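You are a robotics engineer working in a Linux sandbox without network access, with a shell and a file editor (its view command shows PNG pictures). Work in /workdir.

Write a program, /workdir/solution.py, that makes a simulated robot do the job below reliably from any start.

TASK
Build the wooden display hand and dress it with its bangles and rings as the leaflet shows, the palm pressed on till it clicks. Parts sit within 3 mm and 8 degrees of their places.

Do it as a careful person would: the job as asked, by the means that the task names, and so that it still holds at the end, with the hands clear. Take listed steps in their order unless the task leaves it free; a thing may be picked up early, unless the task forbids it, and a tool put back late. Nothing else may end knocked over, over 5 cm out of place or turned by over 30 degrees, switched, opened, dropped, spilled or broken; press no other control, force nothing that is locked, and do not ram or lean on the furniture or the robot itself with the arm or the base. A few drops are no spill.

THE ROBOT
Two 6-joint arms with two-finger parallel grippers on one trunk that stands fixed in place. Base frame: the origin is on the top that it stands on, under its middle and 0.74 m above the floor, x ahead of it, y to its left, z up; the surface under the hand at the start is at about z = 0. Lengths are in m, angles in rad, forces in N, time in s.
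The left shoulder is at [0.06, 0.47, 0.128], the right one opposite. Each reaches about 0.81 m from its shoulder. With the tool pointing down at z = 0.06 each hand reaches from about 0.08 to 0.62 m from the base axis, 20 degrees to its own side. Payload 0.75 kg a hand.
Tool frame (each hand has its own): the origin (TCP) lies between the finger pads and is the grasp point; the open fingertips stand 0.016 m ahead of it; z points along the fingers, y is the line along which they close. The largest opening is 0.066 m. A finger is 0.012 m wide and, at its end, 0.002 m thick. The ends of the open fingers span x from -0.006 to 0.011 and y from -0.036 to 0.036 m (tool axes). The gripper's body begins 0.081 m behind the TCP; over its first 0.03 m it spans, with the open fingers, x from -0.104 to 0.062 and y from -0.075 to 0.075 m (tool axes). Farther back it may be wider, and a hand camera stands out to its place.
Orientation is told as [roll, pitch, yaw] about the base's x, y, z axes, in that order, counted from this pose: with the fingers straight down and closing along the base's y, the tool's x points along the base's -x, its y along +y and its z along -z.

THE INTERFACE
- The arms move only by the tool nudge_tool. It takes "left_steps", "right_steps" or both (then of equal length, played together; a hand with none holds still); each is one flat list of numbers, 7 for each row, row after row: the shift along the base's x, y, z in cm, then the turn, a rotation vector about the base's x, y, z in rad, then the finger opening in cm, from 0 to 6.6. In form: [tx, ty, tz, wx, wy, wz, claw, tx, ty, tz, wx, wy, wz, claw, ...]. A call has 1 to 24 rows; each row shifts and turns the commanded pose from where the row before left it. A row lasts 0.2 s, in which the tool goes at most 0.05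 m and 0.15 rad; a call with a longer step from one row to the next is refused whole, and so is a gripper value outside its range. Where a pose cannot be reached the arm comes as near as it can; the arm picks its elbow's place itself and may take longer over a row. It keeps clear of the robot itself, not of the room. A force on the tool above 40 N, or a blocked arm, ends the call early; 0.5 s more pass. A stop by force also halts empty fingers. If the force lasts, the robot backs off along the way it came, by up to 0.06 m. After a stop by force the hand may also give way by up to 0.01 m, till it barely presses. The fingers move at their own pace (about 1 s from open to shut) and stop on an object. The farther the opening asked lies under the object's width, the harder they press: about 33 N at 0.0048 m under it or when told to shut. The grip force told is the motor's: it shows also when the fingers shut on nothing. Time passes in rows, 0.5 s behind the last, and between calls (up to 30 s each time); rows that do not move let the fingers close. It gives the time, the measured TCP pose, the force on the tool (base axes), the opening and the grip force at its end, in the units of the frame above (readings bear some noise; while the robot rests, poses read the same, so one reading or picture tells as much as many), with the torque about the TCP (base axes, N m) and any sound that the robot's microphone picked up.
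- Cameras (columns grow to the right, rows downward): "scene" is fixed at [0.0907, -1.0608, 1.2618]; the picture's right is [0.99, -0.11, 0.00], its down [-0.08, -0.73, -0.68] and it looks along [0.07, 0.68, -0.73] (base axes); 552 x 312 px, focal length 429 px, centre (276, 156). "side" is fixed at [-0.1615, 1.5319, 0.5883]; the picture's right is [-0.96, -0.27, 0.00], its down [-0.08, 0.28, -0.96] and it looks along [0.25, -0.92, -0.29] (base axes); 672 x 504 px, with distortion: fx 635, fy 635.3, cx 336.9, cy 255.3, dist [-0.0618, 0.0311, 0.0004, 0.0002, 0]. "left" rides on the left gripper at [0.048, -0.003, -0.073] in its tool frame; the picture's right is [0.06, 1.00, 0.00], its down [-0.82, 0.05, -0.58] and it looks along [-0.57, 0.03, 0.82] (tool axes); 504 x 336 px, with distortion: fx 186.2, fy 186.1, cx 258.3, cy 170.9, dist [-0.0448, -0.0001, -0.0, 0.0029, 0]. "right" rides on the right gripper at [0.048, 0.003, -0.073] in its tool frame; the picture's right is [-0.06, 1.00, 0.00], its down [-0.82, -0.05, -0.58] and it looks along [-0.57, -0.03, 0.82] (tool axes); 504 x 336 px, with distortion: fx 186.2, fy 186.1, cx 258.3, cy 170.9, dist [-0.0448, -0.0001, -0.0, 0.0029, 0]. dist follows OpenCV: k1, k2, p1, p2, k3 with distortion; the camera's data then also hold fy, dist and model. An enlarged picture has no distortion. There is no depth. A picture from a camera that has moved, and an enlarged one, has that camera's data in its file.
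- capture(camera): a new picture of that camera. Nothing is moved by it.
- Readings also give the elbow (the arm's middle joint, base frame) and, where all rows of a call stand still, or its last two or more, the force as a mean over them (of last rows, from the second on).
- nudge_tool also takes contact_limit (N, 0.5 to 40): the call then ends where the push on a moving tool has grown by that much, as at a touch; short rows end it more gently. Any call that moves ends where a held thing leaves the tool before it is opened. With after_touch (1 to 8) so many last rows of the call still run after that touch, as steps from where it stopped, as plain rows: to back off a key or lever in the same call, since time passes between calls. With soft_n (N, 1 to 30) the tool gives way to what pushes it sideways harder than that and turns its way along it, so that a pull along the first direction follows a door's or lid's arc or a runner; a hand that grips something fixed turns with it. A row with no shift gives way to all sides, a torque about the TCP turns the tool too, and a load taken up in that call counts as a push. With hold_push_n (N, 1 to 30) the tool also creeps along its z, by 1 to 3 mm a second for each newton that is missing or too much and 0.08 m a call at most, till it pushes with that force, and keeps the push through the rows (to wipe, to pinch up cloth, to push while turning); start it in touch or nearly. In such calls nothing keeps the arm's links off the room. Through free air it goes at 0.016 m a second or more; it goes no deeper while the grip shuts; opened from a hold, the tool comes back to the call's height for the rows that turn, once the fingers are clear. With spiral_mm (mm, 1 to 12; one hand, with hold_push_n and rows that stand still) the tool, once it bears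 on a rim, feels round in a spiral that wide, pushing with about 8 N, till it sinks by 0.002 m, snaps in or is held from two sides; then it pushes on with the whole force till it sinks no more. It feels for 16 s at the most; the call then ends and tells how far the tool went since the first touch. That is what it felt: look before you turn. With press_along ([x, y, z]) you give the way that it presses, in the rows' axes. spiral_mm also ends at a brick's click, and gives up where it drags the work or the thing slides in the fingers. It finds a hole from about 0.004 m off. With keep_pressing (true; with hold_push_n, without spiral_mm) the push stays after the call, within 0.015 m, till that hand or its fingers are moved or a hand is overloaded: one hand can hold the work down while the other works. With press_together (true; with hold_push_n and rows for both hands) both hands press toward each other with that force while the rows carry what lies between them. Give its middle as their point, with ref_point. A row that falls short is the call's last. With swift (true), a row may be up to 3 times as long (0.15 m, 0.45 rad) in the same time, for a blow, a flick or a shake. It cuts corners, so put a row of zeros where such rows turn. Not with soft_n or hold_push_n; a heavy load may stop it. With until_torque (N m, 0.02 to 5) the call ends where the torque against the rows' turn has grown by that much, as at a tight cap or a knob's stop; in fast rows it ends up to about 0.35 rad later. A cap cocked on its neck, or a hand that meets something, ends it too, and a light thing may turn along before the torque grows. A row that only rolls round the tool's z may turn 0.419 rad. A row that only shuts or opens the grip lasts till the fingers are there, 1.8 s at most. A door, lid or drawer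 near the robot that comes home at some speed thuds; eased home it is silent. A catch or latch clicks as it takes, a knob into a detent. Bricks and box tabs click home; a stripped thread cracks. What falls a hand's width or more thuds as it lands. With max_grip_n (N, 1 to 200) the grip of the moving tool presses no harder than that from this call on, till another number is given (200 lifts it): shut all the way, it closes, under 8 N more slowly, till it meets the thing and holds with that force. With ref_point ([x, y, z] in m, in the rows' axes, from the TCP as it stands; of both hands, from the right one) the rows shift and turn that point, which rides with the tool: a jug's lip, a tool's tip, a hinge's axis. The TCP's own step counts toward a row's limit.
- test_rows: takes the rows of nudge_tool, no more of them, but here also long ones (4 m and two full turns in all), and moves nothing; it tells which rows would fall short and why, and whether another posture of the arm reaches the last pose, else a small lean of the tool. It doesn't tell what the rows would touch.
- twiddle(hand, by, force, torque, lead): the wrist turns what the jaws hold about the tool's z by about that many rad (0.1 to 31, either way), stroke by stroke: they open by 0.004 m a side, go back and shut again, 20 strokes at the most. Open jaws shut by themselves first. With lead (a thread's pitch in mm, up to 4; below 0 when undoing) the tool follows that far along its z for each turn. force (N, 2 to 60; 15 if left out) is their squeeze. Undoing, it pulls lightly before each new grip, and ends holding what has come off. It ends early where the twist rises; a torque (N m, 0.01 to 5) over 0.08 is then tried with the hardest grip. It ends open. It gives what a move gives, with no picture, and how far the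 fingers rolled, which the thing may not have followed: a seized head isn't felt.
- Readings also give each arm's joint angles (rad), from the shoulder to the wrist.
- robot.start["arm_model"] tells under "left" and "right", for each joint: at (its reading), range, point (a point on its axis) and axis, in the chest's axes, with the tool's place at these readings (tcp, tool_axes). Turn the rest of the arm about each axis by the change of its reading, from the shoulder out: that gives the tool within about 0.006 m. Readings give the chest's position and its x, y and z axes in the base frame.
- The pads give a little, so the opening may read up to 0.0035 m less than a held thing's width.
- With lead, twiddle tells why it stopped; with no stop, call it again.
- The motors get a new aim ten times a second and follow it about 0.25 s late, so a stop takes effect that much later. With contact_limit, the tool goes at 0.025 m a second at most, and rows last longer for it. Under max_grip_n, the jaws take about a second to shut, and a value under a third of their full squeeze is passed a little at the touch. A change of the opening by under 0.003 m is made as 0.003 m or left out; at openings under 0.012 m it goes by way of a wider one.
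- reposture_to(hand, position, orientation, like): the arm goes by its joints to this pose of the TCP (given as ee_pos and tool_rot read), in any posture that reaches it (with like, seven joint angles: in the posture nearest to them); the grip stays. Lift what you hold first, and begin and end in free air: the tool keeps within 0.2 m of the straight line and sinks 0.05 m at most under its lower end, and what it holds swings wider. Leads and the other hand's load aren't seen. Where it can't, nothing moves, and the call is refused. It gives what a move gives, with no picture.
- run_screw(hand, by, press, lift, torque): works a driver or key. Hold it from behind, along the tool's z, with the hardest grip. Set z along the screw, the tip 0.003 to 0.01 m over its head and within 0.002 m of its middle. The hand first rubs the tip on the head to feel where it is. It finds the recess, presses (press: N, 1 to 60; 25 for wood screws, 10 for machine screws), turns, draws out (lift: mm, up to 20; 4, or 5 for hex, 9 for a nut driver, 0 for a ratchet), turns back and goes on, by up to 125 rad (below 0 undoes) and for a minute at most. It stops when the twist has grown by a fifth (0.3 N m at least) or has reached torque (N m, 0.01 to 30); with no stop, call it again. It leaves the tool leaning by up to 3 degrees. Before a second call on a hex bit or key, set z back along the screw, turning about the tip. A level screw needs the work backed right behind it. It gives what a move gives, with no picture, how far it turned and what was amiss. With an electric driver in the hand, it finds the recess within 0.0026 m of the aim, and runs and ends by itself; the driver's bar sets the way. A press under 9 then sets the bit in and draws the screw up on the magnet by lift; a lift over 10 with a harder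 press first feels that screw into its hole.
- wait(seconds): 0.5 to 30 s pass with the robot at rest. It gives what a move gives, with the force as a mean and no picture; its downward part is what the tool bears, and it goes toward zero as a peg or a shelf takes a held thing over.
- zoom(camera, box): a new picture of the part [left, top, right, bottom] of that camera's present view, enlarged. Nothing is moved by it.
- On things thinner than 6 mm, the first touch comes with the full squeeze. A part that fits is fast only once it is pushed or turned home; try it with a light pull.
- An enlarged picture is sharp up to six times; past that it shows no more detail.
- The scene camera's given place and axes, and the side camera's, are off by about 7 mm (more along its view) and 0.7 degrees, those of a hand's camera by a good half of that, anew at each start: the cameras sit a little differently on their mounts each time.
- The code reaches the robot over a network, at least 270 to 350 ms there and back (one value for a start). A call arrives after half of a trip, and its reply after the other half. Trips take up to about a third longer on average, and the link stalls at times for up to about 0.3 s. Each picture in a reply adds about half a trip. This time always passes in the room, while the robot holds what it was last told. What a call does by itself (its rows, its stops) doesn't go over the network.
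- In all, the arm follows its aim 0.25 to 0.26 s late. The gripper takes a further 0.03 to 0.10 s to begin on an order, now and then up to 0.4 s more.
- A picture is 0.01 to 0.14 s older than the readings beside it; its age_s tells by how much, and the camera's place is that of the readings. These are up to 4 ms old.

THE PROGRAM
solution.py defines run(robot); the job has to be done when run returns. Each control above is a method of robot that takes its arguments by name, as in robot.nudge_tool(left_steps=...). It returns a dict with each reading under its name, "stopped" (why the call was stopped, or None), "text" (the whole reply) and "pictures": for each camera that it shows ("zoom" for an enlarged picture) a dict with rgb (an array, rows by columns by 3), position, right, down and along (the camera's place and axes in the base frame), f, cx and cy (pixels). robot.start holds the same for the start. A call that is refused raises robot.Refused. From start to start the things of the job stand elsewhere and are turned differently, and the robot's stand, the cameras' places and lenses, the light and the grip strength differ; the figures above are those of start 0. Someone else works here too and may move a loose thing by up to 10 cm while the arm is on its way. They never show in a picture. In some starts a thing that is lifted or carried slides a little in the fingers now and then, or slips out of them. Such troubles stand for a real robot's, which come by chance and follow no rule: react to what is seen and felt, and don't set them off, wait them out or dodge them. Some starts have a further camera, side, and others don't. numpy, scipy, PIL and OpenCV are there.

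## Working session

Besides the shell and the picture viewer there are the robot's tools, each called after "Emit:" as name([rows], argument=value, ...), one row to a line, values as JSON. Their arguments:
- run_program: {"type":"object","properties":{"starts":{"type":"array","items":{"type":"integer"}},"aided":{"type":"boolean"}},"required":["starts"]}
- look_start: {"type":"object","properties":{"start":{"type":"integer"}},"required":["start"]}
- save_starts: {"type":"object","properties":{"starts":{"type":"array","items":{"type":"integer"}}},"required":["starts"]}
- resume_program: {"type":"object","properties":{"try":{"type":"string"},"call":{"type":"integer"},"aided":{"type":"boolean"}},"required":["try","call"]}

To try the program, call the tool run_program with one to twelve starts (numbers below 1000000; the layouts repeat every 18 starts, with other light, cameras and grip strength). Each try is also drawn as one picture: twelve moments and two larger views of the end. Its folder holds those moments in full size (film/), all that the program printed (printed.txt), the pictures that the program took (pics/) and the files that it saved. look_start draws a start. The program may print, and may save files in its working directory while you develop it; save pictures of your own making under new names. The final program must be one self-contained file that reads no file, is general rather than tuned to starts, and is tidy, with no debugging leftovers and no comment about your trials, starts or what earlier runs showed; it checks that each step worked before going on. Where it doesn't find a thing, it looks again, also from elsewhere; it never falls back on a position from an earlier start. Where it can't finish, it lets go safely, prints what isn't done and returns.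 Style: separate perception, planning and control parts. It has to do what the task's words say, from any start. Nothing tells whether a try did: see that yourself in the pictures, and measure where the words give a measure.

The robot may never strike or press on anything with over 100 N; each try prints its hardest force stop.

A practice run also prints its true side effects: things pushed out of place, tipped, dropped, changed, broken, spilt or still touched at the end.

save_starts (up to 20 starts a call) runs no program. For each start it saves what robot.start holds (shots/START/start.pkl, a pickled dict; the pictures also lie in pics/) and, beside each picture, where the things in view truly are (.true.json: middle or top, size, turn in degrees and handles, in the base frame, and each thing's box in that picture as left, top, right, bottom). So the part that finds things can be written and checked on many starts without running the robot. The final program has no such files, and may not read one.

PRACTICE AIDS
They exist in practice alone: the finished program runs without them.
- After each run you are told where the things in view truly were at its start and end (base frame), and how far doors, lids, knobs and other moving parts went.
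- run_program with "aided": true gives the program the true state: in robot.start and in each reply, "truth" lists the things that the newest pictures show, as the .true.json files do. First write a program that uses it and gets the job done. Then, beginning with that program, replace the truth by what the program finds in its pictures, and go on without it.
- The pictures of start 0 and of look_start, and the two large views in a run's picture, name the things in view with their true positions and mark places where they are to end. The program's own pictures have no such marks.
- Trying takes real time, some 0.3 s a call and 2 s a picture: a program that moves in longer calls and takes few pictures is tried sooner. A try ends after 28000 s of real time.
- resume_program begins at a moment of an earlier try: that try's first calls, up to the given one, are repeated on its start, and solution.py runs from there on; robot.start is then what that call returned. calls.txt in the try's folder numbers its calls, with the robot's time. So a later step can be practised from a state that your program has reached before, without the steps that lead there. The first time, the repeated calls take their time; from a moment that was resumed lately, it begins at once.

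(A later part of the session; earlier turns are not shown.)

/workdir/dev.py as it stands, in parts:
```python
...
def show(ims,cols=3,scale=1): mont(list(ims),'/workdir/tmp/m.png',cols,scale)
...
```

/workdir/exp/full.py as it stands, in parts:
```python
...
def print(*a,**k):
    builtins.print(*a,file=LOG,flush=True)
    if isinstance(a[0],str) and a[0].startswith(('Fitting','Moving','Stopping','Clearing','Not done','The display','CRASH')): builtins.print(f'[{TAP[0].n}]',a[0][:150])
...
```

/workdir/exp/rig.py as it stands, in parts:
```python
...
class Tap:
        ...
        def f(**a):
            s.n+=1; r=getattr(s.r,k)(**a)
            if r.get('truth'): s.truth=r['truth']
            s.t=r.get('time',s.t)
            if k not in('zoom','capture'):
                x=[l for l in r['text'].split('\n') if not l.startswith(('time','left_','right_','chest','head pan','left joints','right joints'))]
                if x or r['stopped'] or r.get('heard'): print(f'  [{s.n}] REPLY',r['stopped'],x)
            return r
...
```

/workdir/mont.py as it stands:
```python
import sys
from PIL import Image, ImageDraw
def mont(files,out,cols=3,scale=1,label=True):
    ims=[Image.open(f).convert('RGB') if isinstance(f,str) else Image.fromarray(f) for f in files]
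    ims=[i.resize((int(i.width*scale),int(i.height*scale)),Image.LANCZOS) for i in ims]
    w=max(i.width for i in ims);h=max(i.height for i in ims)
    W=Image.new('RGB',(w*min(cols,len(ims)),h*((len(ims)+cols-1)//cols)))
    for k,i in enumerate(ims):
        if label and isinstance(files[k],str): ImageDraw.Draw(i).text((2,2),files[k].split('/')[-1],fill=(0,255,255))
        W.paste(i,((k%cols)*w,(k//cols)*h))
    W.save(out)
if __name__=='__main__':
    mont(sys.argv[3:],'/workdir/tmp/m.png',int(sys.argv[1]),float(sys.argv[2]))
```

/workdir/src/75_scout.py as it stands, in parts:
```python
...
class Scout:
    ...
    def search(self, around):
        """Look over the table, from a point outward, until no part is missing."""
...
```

Emit:
run_program(starts=[108,110,111,113,114,115,118,119])

```text
start 108: the program ran to its end; ended at 980 s after 650 calls; force stops 0; side effects: none; picture: runs/025_start108/film.png
truly, at the start (base frame, m): display foot middle [0.314, 0.021, 0.06], turned 60.0 degrees; wooden wrist middle [0.111, 0.251, 0.038], turned -161.0 degrees; resin bangle middle [0.403, -0.148, 0.008], turned -28.0 degrees; resin bangle middle [0.165, -0.046, 0.008], turned 79.0 degrees; resin bangle middle [0.2, -0.257, 0.008], turned -170.0 degrees; wooden thumb middle [0.072, 0.034, 0.032], turned 154.0 degrees; medium wooden finger middle [0.255, 0.349, 0.049], turned -62.0 degrees; long wooden finger middle [0.295, 0.273, 0.056], turned -62.0 degrees; medium wooden finger middle [0.335, 0.197, 0.049], turned -62.0 degrees; short wooden finger middle [0.275, 0.311, 0.041], turned -62.0 degrees; band ring middle [0.243, 0.245, 0.023], turned -62.0 degrees; band ring middle [0.276, 0.184, 0.023], turned -62.0 degrees; band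 ring middle [0.21, 0.307, 0.023], turned -62.0 degrees; wooden palm middle [0.36, -0.349, 0.015], turned 178.0 degrees; necklace case middle [0.56, -0.44, 0.053], turned -87.0 degrees; necklace case middle [0.56, -0.44, 0.018], turned -94.0 degrees
truly, at the end (base frame, m): display foot middle [0.304, 0.023, 0.06], turned 148.0 degrees; wooden wrist middle [0.305, 0.024, 0.058], turned -148.0 degrees; resin bangle middle [0.305, 0.025, 0.028], turned 30.0 degrees; resin bangle middle [0.304, 0.023, 0.043], turned 95.0 degrees; resin bangle middle [0.306, 0.025, 0.058], turned -156.0 degrees; wooden thumb middle [0.365, -0.018, 0.172], turned 2.0 degrees; medium wooden finger middle [0.333, 0.003, 0.211], turned -151.0 degrees; long wooden finger middle [0.314, 0.017, 0.221], turned -125.0 degrees; medium wooden finger middle [0.295, 0.029, 0.211], turned -112.0 degrees; short wooden finger middle [0.276, 0.042, 0.2], turned -35.0 degrees; band ring middle [0.333, 0.003, 0.189], turned -93.0 degrees; band ring middle [0.295, 0.029, 0.189], turned -9.0 degrees; band ring middle [0.295, 0.029, 0.198], turned 26.0 degrees; wooden palm middle [0.316, 0.015, 0.141], turned 146.0 degrees; leaflet middle [0.505, 0.338, 0.133], turned -90.0 degrees; peg board middle [0.265, 0.259, 0.012], turned -62.0 degrees
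[650] The display hand is built and dressed.

start 110: the program ran to its end; ended at 985 s after 629 calls; force stops 0; side effects: none; picture: runs/025_start110/film.png
truly, at the start (base frame, m): display foot middle [0.25, -0.135, 0.06], turned 120.0 degrees; wooden wrist middle [0.421, 0.023, 0.038], turned -9.0 degrees; resin bangle middle [0.271, -0.339, 0.008], turned 88.0 degrees; resin bangle middle [0.152, -0.315, 0.008], turned 41.0 degrees; resin bangle middle [0.24, -0.496, 0.008], turned -83.0 degrees; wooden thumb middle [0.333, -0.008, 0.032], turned 85.0 degrees; medium wooden finger middle [0.241, 0.212, 0.049], turned -82.0 degrees; long wooden finger middle [0.253, 0.127, 0.056], turned -82.0 degrees; medium wooden finger middle [0.265, 0.041, 0.049], turned -82.0 degrees; short wooden finger middle [0.247, 0.169, 0.041], turned -82.0 degrees; band ring middle [0.195, 0.118, 0.023], turned -82.0 degrees; band ring middle [0.204, 0.049, 0.023], turned -82.0 degrees; band ring middle [0.185, 0.188, 0.023], turned -82.0 degrees; wooden palm middle [0.535, -0.2, 0.015], turned 92.0 degrees; peg board middle [0.22, 0.122, 0.012], turned -82.0 degrees; leaflet middle [0.616, 0.178, 0.133], turned -97.0 degrees
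truly, at the end (base frame, m): display foot middle [0.244, -0.08, 0.06], turned 91.0 degrees; wooden wrist middle [0.244, -0.081, 0.058], turned -53.0 degrees; resin bangle middle [0.245, -0.08, 0.028], turned 135.0 degrees; resin bangle middle [0.245, -0.081, 0.043], turned 139.0 degrees; resin bangle middle [0.242, -0.081, 0.058], turned 68.0 degrees; wooden thumb middle [0.244, -0.154, 0.172], turned -37.0 degrees; medium wooden finger middle [0.244, -0.115, 0.211], turned -2.0 degrees; long wooden finger middle [0.244, -0.092, 0.221], turned 164.0 degrees; medium wooden finger middle [0.243, -0.069, 0.211], turned -50.0 degrees; short wooden finger middle [0.243, -0.046, 0.2], turned -57.0 degrees; band ring middle [0.243, -0.115, 0.189], turned -91.0 degrees; band ring middle [0.242, -0.069, 0.189], turned 171.0 degrees; band ring middle [0.243, -0.069, 0.198], turned 133.0 degrees; wooden palm middle [0.244, -0.095, 0.141], turned 90.0 degrees; peg board middle [0.22, 0.123, 0.012], turned -82.0 degrees
[629] The display hand is built and dressed.

start 111: the program ran to its end; ended at 924 s after 611 calls; force stops 0; side effects: none; picture: runs/025_start111/film.png
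truly, at the start (base frame, m): display foot middle [0.137, 0.081, 0.06], turned -85.0 degrees; wooden wrist middle [0.009, -0.197, 0.038], turned -32.0 degrees; resin bangle middle [0.122, -0.268, 0.008], turned 136.0 degrees; resin bangle middle [0.294, 0.079, 0.008], turned 52.0 degrees; resin bangle middle [0.248, -0.265, 0.008], turned -51.0 degrees; wooden thumb middle [0.0, 0.23, 0.032], turned 144.0 degrees; medium wooden finger middle [0.325, 0.372, 0.049], turned -119.0 degrees; long wooden finger middle [0.284, 0.297, 0.056], turned -119.0 degrees; medium wooden finger middle [0.243, 0.221, 0.049], turned -119.0 degrees; short wooden finger middle [0.305, 0.334, 0.041], turned -119.0 degrees; band ring middle [0.232, 0.325, 0.023], turned -119.0 degrees; band ring middle [0.199, 0.264, 0.023], turned -119.0 degrees; band ring middle [0.266, 0.386, 0.023], turned -119.0 degrees; wooden palm middle [0.14, -0.067, 0.015], turned 163.0 degrees; leaflet middle [0.501, 0.254, 0.133], turned -99.0 degrees; peg board middle [0.255, 0.313, 0.012], turned -119.0 degrees
truly, at the end (base frame, m): display foot middle [0.152, 0.076, 0.06], turned -159.0 degrees; wooden wrist middle [0.151, 0.077, 0.058], turned -47.0 degrees; resin bangle middle [0.151, 0.078, 0.028], turned 54.0 degrees; resin bangle middle [0.151, 0.077, 0.043], turned 116.0 degrees; resin bangle middle [0.151, 0.079, 0.058], turned -103.0 degrees; wooden thumb middle [0.22, 0.103, 0.172], turned -65.0 degrees; medium wooden finger middle [0.184, 0.088, 0.211], turned -132.0 degrees; long wooden finger middle [0.163, 0.08, 0.221], turned -37.0 degrees; medium wooden finger middle [0.141, 0.072, 0.211], turned -40.0 degrees; short wooden finger middle [0.119, 0.064, 0.2], turned -134.0 degrees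; band ring middle [0.184, 0.088, 0.189], turned -164.0 degrees; band ring middle [0.141, 0.073, 0.189], turned -86.0 degrees; band ring middle [0.142, 0.073, 0.198], turned -9.0 degrees; wooden palm middle [0.165, 0.081, 0.141], turned -159.0 degrees; peg board middle [0.254, 0.314, 0.012], turned -119.0 degrees; leaflet middle [0.501, 0.254, 0.133], turned -99.0 degrees
[611] The display hand is built and dressed.

start 113: the program ran to its end; ended at 949 s after 625 calls; force stops 0; side effects: none; picture: runs/025_start113/film.png
truly, at the start (base frame, m): display foot middle [0.185, -0.065, 0.06], turned 97.0 degrees; wooden wrist middle [0.234, -0.205, 0.038], turned -51.0 degrees; resin bangle middle [0.052, -0.318, 0.008], turned 128.0 degrees; resin bangle middle [0.245, -0.323, 0.008], turned -88.0 degrees; resin bangle middle [0.389, -0.204, 0.008], turned 6.0 degrees; wooden thumb middle [0.325, 0.06, 0.032], turned -42.0 degrees; medium wooden finger middle [0.171, 0.287, 0.049], turned -76.0 degrees; long wooden finger middle [0.192, 0.203, 0.056], turned -76.0 degrees; medium wooden finger middle [0.214, 0.12, 0.049], turned -76.0 degrees; short wooden finger middle [0.181, 0.245, 0.041], turned -76.0 degrees; band ring middle [0.135, 0.189, 0.023], turned -76.0 degrees; band ring middle [0.152, 0.121, 0.023], turned -76.0 degrees; band ring middle [0.117, 0.256, 0.023], turned -76.0 degrees; wooden palm middle [0.011, -0.127, 0.015], turned 22.0 degrees; leaflet middle [0.518, 0.241, 0.133], turned -98.0 degrees; peg board middle [0.16, 0.195, 0.012], turned -76.0 degrees
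truly, at the end (base frame, m): display foot middle [0.185, -0.065, 0.06], turned 97.0 degrees; wooden wrist middle [0.185, -0.066, 0.058], turned -47.0 degrees; resin bangle middle [0.183, -0.065, 0.028], turned -137.0 degrees; resin bangle middle [0.183, -0.066, 0.043], turned -10.0 degrees; resin bangle middle [0.184, -0.067, 0.058], turned 39.0 degrees; wooden thumb middle [0.195, -0.137, 0.172], turned -105.0 degrees; medium wooden finger middle [0.19, -0.099, 0.211], turned -24.0 degrees; long wooden finger middle [0.187, -0.076, 0.221], turned -119.0 degrees; medium wooden finger middle [0.183, -0.053, 0.211], turned -66.0 degrees; short wooden finger middle [0.18, -0.031, 0.2], turned -150.0 degrees; band ring middle [0.189, -0.1, 0.189], turned -82.0 degrees; band ring middle [0.184, -0.054, 0.189], turned -37.0 degrees; band ring middle [0.183, -0.054, 0.198], turned -23.0 degrees; wooden palm middle [0.187, -0.079, 0.141], turned 98.0 degrees; leaflet middle [0.518, 0.241, 0.133], turned -98.0 degrees; necklace case middle [0.56, -0.54, 0.053], turned -87.0 degrees
[625] The display hand is built and dressed.

start 114: the program ran to its end; ended at 966 s after 616 calls; force stops 0; side effects: none; picture: runs/025_start114/film.png
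truly, at the start (base frame, m): display foot middle [0.185, -0.031, 0.06], turned -89.0 degrees; wooden wrist middle [-0.074, -0.072, 0.038], turned -87.0 degrees; resin bangle middle [0.153, -0.339, 0.008], turned -11.0 degrees; resin bangle middle [0.189, -0.239, 0.008], turned 5.0 degrees; resin bangle middle [0.346, -0.082, 0.008], turned -105.0 degrees; wooden thumb middle [0.316, 0.057, 0.032], turned -28.0 degrees; medium wooden finger middle [0.309, 0.357, 0.049], turned -101.0 degrees; long wooden finger middle [0.293, 0.273, 0.056], turned -101.0 degrees; medium wooden finger middle [0.277, 0.188, 0.049], turned -101.0 degrees; short wooden finger middle [0.301, 0.315, 0.041], turned -101.0 degrees; band ring middle [0.235, 0.284, 0.023], turned -101.0 degrees; band ring middle [0.222, 0.215, 0.023], turned -101.0 degrees; band ring middle [0.248, 0.353, 0.023], turned -101.0 degrees; wooden palm middle [0.342, -0.377, 0.015], turned 111.0 degrees; necklace case middle [0.56, -0.44, 0.053], turned -87.0 degrees; necklace case middle [0.56, -0.44, 0.018], turned -94.0 degrees
truly, at the end (base frame, m): display foot middle [0.196, 0.072, 0.06], turned -163.0 degrees; wooden wrist middle [0.196, 0.072, 0.058], turned -104.0 degrees; resin bangle middle [0.196, 0.073, 0.043], turned 33.0 degrees; resin bangle middle [0.196, 0.071, 0.058], turned -115.0 degrees; wooden thumb middle [0.266, 0.094, 0.172], turned 110.0 degrees; medium wooden finger middle [0.229, 0.082, 0.211], turned -117.0 degrees; long wooden finger middle [0.207, 0.075, 0.221], turned -109.0 degrees; medium wooden finger middle [0.185, 0.068, 0.211], turned 4.0 degrees; short wooden finger middle [0.163, 0.061, 0.2], turned -114.0 degrees; band ring middle [0.23, 0.083, 0.189], turned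 118.0 degrees; band ring middle [0.186, 0.068, 0.189], turned 16.0 degrees; band ring middle [0.186, 0.067, 0.198], turned -122.0 degrees; wooden palm middle [0.21, 0.076, 0.141], turned -162.0 degrees; peg board middle [0.26, 0.28, 0.012], turned -100.0 degrees; necklace case middle [0.56, -0.44, 0.053], turned -87.0 degrees; leaflet middle [0.513, 0.202, 0.133], turned -94.0 degrees
[216] Fitting the palm: the right arm was stopped: stopped in row 4 (right hand): the held thing left the tool; the commanded pose is now the measured one.
[616] The display hand is built and dressed.

start 115: the program ran to its end; ended at 994 s after 637 calls; force stops 0; side effects: none; picture: runs/025_start115/film.png
truly, at the start (base frame, m): display foot middle [0.186, -0.062, 0.06], turned -91.0 degrees; wooden wrist middle [0.347, -0.024, 0.038], turned -33.0 degrees; resin bangle middle [0.148, -0.28, 0.008], turned 126.0 degrees; resin bangle middle [0.416, -0.142, 0.008], turned 171.0 degrees; resin bangle middle [0.348, -0.426, 0.008], turned -22.0 degrees; wooden thumb middle [0.208, 0.092, 0.032], turned 118.0 degrees; medium wooden finger middle [0.443, 0.218, 0.049], turned -120.0 degrees; long wooden finger middle [0.4, 0.144, 0.056], turned -120.0 degrees; medium wooden finger middle [0.357, 0.07, 0.049], turned -120.0 degrees; short wooden finger middle [0.422, 0.181, 0.041], turned -120.0 degrees; band ring middle [0.349, 0.174, 0.023], turned -120.0 degrees; band ring middle [0.314, 0.113, 0.023], turned -120.0 degrees; band ring middle [0.384, 0.234, 0.023], turned -120.0 degrees; wooden palm middle [0.423, -0.277, 0.015], turned -179.0 degrees; peg board middle [0.371, 0.161, 0.012], turned -120.0 degrees; leaflet middle [0.602, 0.061,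 0.133], turned -90.0 degrees
truly, at the end (base frame, m): display foot middle [0.194, -0.034, 0.06], turned -136.0 degrees; wooden wrist middle [0.194, -0.034, 0.058], turned -43.0 degrees; resin bangle middle [0.194, -0.033, 0.028], turned 80.0 degrees; resin bangle middle [0.193, -0.034, 0.043], turned 178.0 degrees; resin bangle middle [0.194, -0.035, 0.058], turned 41.0 degrees; wooden thumb middle [0.246, 0.017, 0.172], turned -173.0 degrees; medium wooden finger middle [0.219, -0.01, 0.211], turned -98.0 degrees; long wooden finger middle [0.202, -0.026, 0.221], turned 128.0 degrees; medium wooden finger middle [0.186, -0.042, 0.211], turned -151.0 degrees; short wooden finger middle [0.169, -0.058, 0.2], turned -43.0 degrees; band ring middle [0.186, -0.043, 0.189], turned 170.0 degrees; band ring middle [0.186, -0.043, 0.198], turned 91.0 degrees; wooden palm middle [0.204, -0.024, 0.141], turned -136.0 degrees; peg board middle [0.371, 0.161, 0.012], turned -120.0 degrees
[533] Fitting the gold ring: the gold ring is not where it was.
[637] The display hand is built and dressed.

start 118: the program ran to its end; ended at 985 s after 660 calls; force stops 0; side effects: none; picture: runs/025_start118/film.png
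truly, at the start (base frame, m): display foot middle [0.251, -0.08, 0.06], turned -135.0 degrees; wooden wrist middle [0.286, -0.235, 0.038], turned -128.0 degrees; resin bangle middle [0.192, -0.26, 0.008], turned -171.0 degrees; resin bangle middle [0.089, -0.322, 0.008], turned 12.0 degrees; resin bangle middle [0.472, -0.236, 0.008], turned 11.0 degrees; wooden thumb middle [0.287, 0.093, 0.032], turned -119.0 degrees; medium wooden finger middle [0.207, 0.265, 0.049], turned -125.0 degrees; long wooden finger middle [0.157, 0.194, 0.056], turned -125.0 degrees; medium wooden finger middle [0.108, 0.123, 0.049], turned -125.0 degrees; short wooden finger middle [0.182, 0.229, 0.041], turned -125.0 degrees; band ring middle [0.109, 0.228, 0.023], turned -125.0 degrees; band ring middle [0.069, 0.17, 0.023], turned -125.0 degrees; band ring middle [0.149, 0.285, 0.023], turned -125.0 degrees; wooden palm middle [0.263, -0.387, 0.015], turned -159.0 degrees; leaflet middle [0.527, 0.105, 0.133], turned -83.0 degrees; peg board middle [0.13, 0.213, 0.012], turned -125.0 degrees
truly, at the end (base frame, m): display foot middle [0.196, -0.007, 0.06], turned -162.0 degrees; wooden wrist middle [0.195, -0.007, 0.058], turned -89.0 degrees; resin bangle middle [0.195, -0.006, 0.028], turned 165.0 degrees; resin bangle middle [0.194, -0.008, 0.043], turned 76.0 degrees; resin bangle middle [0.194, -0.008, 0.058], turned -18.0 degrees; wooden thumb middle [0.265, 0.017, 0.172], turned -41.0 degrees; medium wooden finger middle [0.228, 0.004, 0.211], turned -96.0 degrees; long wooden finger middle [0.206, -0.003, 0.221], turned -89.0 degrees; medium wooden finger middle [0.184, -0.011, 0.211], turned -153.0 degrees; short wooden finger middle [0.163, -0.018, 0.2], turned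 -110.0 degrees; band ring middle [0.229, 0.005, 0.189], turned 75.0 degrees; band ring middle [0.185, -0.011, 0.189], turned -178.0 degrees; band ring middle [0.184, -0.01, 0.198], turned -124.0 degrees; wooden palm middle [0.209, -0.003, 0.141], turned -161.0 degrees; peg board middle [0.128, 0.214, 0.012], turned -123.0 degrees; necklace case middle [0.61, -0.49, 0.053], turned -87.0 degrees
[129] Fitting the red bangle: the red bangle is not where it was.
[660] The display hand is built and dressed.

start 119: the program ran to its end; ended at 910 s after 614 calls; force stops 0; side effects: none; picture: runs/025_start119/film.png
truly, at the start (base frame, m): display foot middle [0.404, -0.095, 0.06], turned -102.0 degrees; wooden wrist middle [0.136, -0.321, 0.038], turned -14.0 degrees; resin bangle middle [0.218, -0.495, 0.008], turned -50.0 degrees; resin bangle middle [0.377, -0.364, 0.008], turned 121.0 degrees; resin bangle middle [0.343, -0.506, 0.008], turned 85.0 degrees; wooden thumb middle [0.207, -0.041, 0.032], turned 72.0 degrees; medium wooden finger middle [0.213, 0.24, 0.049], turned -61.0 degrees; long wooden finger middle [0.255, 0.165, 0.056], turned -61.0 degrees; medium wooden finger middle [0.297, 0.09, 0.049], turned -61.0 degrees; short wooden finger middle [0.234, 0.202, 0.041], turned -61.0 degrees; band ring middle [0.238, 0.075, 0.023], turned -61.0 degrees; wooden palm middle [0.211, -0.191, 0.015], turned 40.0 degrees; peg board middle [0.226, 0.149, 0.012], turned -61.0 degrees; leaflet middle [0.594, 0.243, 0.133], turned -107.0 degrees
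truly, at the end (base frame, m): display foot middle [0.309, -0.023, 0.06], turned 165.0 degrees; wooden wrist middle [0.309, -0.024, 0.058], turned -119.0 degrees; resin bangle middle [0.309, -0.025, 0.028], turned -139.0 degrees; resin bangle middle [0.309, -0.024, 0.043], turned 58.0 degrees; resin bangle middle [0.308, -0.024, 0.058], turned 44.0 degrees; wooden thumb middle [0.38, -0.042, 0.172], turned 144.0 degrees; medium wooden finger middle [0.342, -0.032, 0.211], turned -26.0 degrees; long wooden finger middle [0.32, -0.026, 0.221], turned -91.0 degrees; medium wooden finger middle [0.298, -0.02, 0.211], turned -5.0 degrees; short wooden finger middle [0.276, -0.014, 0.2], turned -98.0 degrees; band ring middle [0.343, -0.033, 0.189], turned 15.0 degrees; band ring middle [0.299, -0.02, 0.189], turned -110.0 degrees; band ring middle [0.298, -0.021, 0.198], turned -115.0 degrees; wooden palm middle [0.323, -0.027, 0.141], turned 165.0 degrees; peg board middle [0.226, 0.15, 0.012], turned -60.0 degrees; leaflet middle [0.594, 0.243, 0.133], turned -107.0 degrees
[614] The display hand is built and dressed.
```

```bash
cd /workdir; mkdir -p bak && cp -r src bak/src025
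cat > ends.py <<'E'
"""end views of runs: last review pictures"""
import sys,glob,re,cv2,numpy as np
from mont import mont
ims=[]
for d in sorted(glob.glob(f'runs/{sys.argv[1]}_*')):
    fs=sorted((f for f in glob.glob(d+'/pics/*.png')),key=lambda f:int(f.split('/')[-1].split('_')[0]))
    calls=[l.split()[3] for l in open(d+'/calls.txt')]
    pc=[i for i,c in enumerate(calls) if c in('capture','zoom')]
    k=max(j for j in range(len(pc)-12) if pc[j+12]-pc[j]==12); off=len(fs)-len(pc)
    a,b=(cv2.imread(fs[off+k+j])[...,::-1] for j in (0,7))
    im=np.hstack([cv2.resize(x[:,84:420],(150,150),interpolation=cv2.INTER_AREA) for x in (a,b)]).copy(); cv2.putText(im,d.split('start')[1],(2,12),0,0.45,(255,255,0)); ims.append(im)
mont(ims,'tmp/m.png',4,1)
E
python3 ends.py 025; cp tmp/m.png tmp/ends.png
python3 - <<'E'
from dev import *
import re
ims=[]
for d in sorted(glob.glob('runs/02[45]_*')):
    run=d.split('/')[1]; best=None
    for l in open(d+'/log.txt'):
        m=re.search(r'\[(\d+)\] GUESS leaflet x60 sup (\S+) sh (\S+)',l)
        if m and float(m[2])>=0.96 and (best is None or float(m[3])>best[0]): best=(float(m[3]),int(m[1]))
    if not best: print('none',run); continue
    im=cv2.imread(f'{d}/v{best[1]:04d}.png')[...,::-1]
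    w=cv2.blur((im.min(2)>170).astype(np.float32),(90,70)); y,x=np.unravel_index(w.argmax(),w.shape)
    ims.append(cv2.resize(cv2.getRectSubPix(np.ascontiguousarray(im),(200,130),(float(x),float(y))),None,fx=1.55,fy=1.55,interpolation=cv2.INTER_CUBIC))
show(ims,4,1)
E
```

```text
(no output)
```

View /workdir/tmp/ends.png

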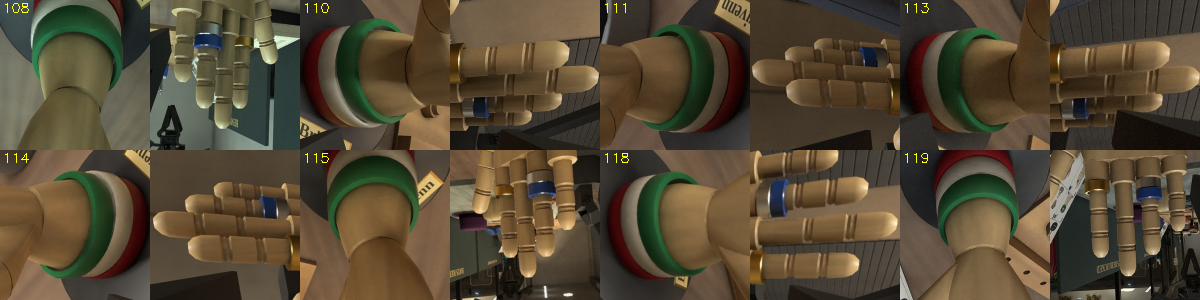

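View /workdir/tmp/m.png

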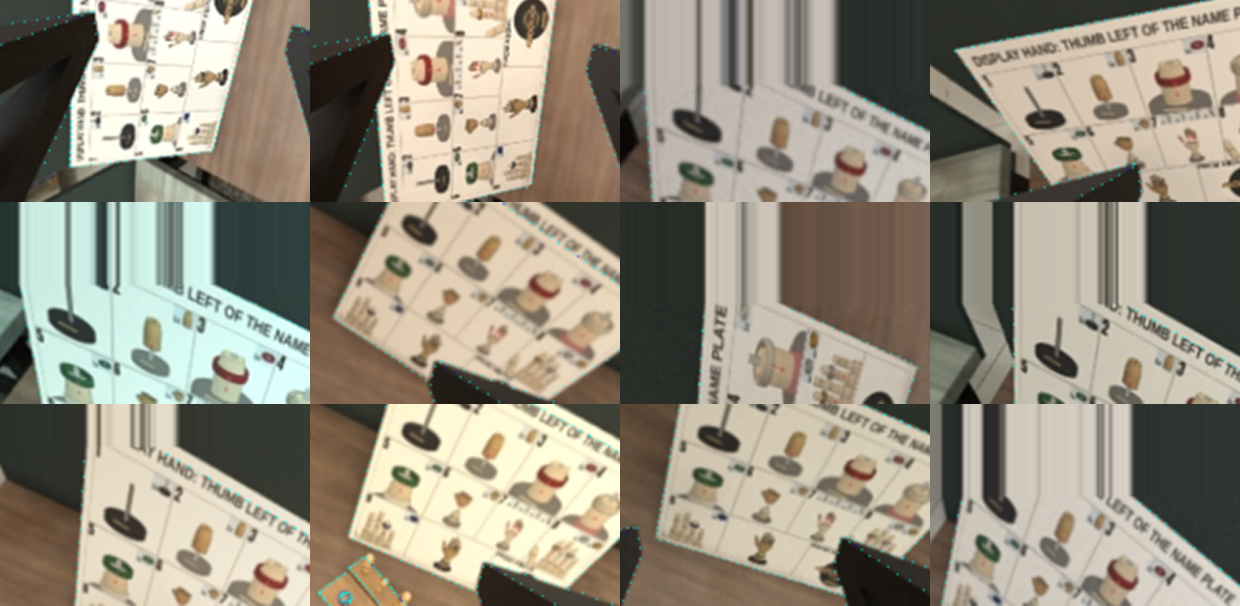

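```bash
cd /workdir && wc -l src/*.py && cat build.sh && ls runs | tail -20
```

```text
   114 src/10_geometry.py
    67 src/20_kinematics.py
   157 src/30_shapes.py
    41 src/35_kit.py
   214 src/40_pictures.py
    73 src/45_table.py
   172 src/50_belief.py
   104 src/55_eyes.py
   186 src/57_finder.py
   161 src/60_room.py
   242 src/65_plans.py
   245 src/70_arm.py
   128 src/75_scout.py
   202 src/80_work.py
   170 src/90_job.py
  2276 total
#!/bin/bash
cd /workdir; cat src/*.py $@ > solution.py; python3 -c "import ast;ast.parse(open('/workdir/solution.py').read())"
021_start9
022_start1
022_start11
022_start4
022_start9
023_start1
023_start11
023_start4
024_start1
024_start117
024_start121
024_start123
025_start108
025_start110
025_start111
025_start113
025_start114
025_start115
025_start118
025_start119
```

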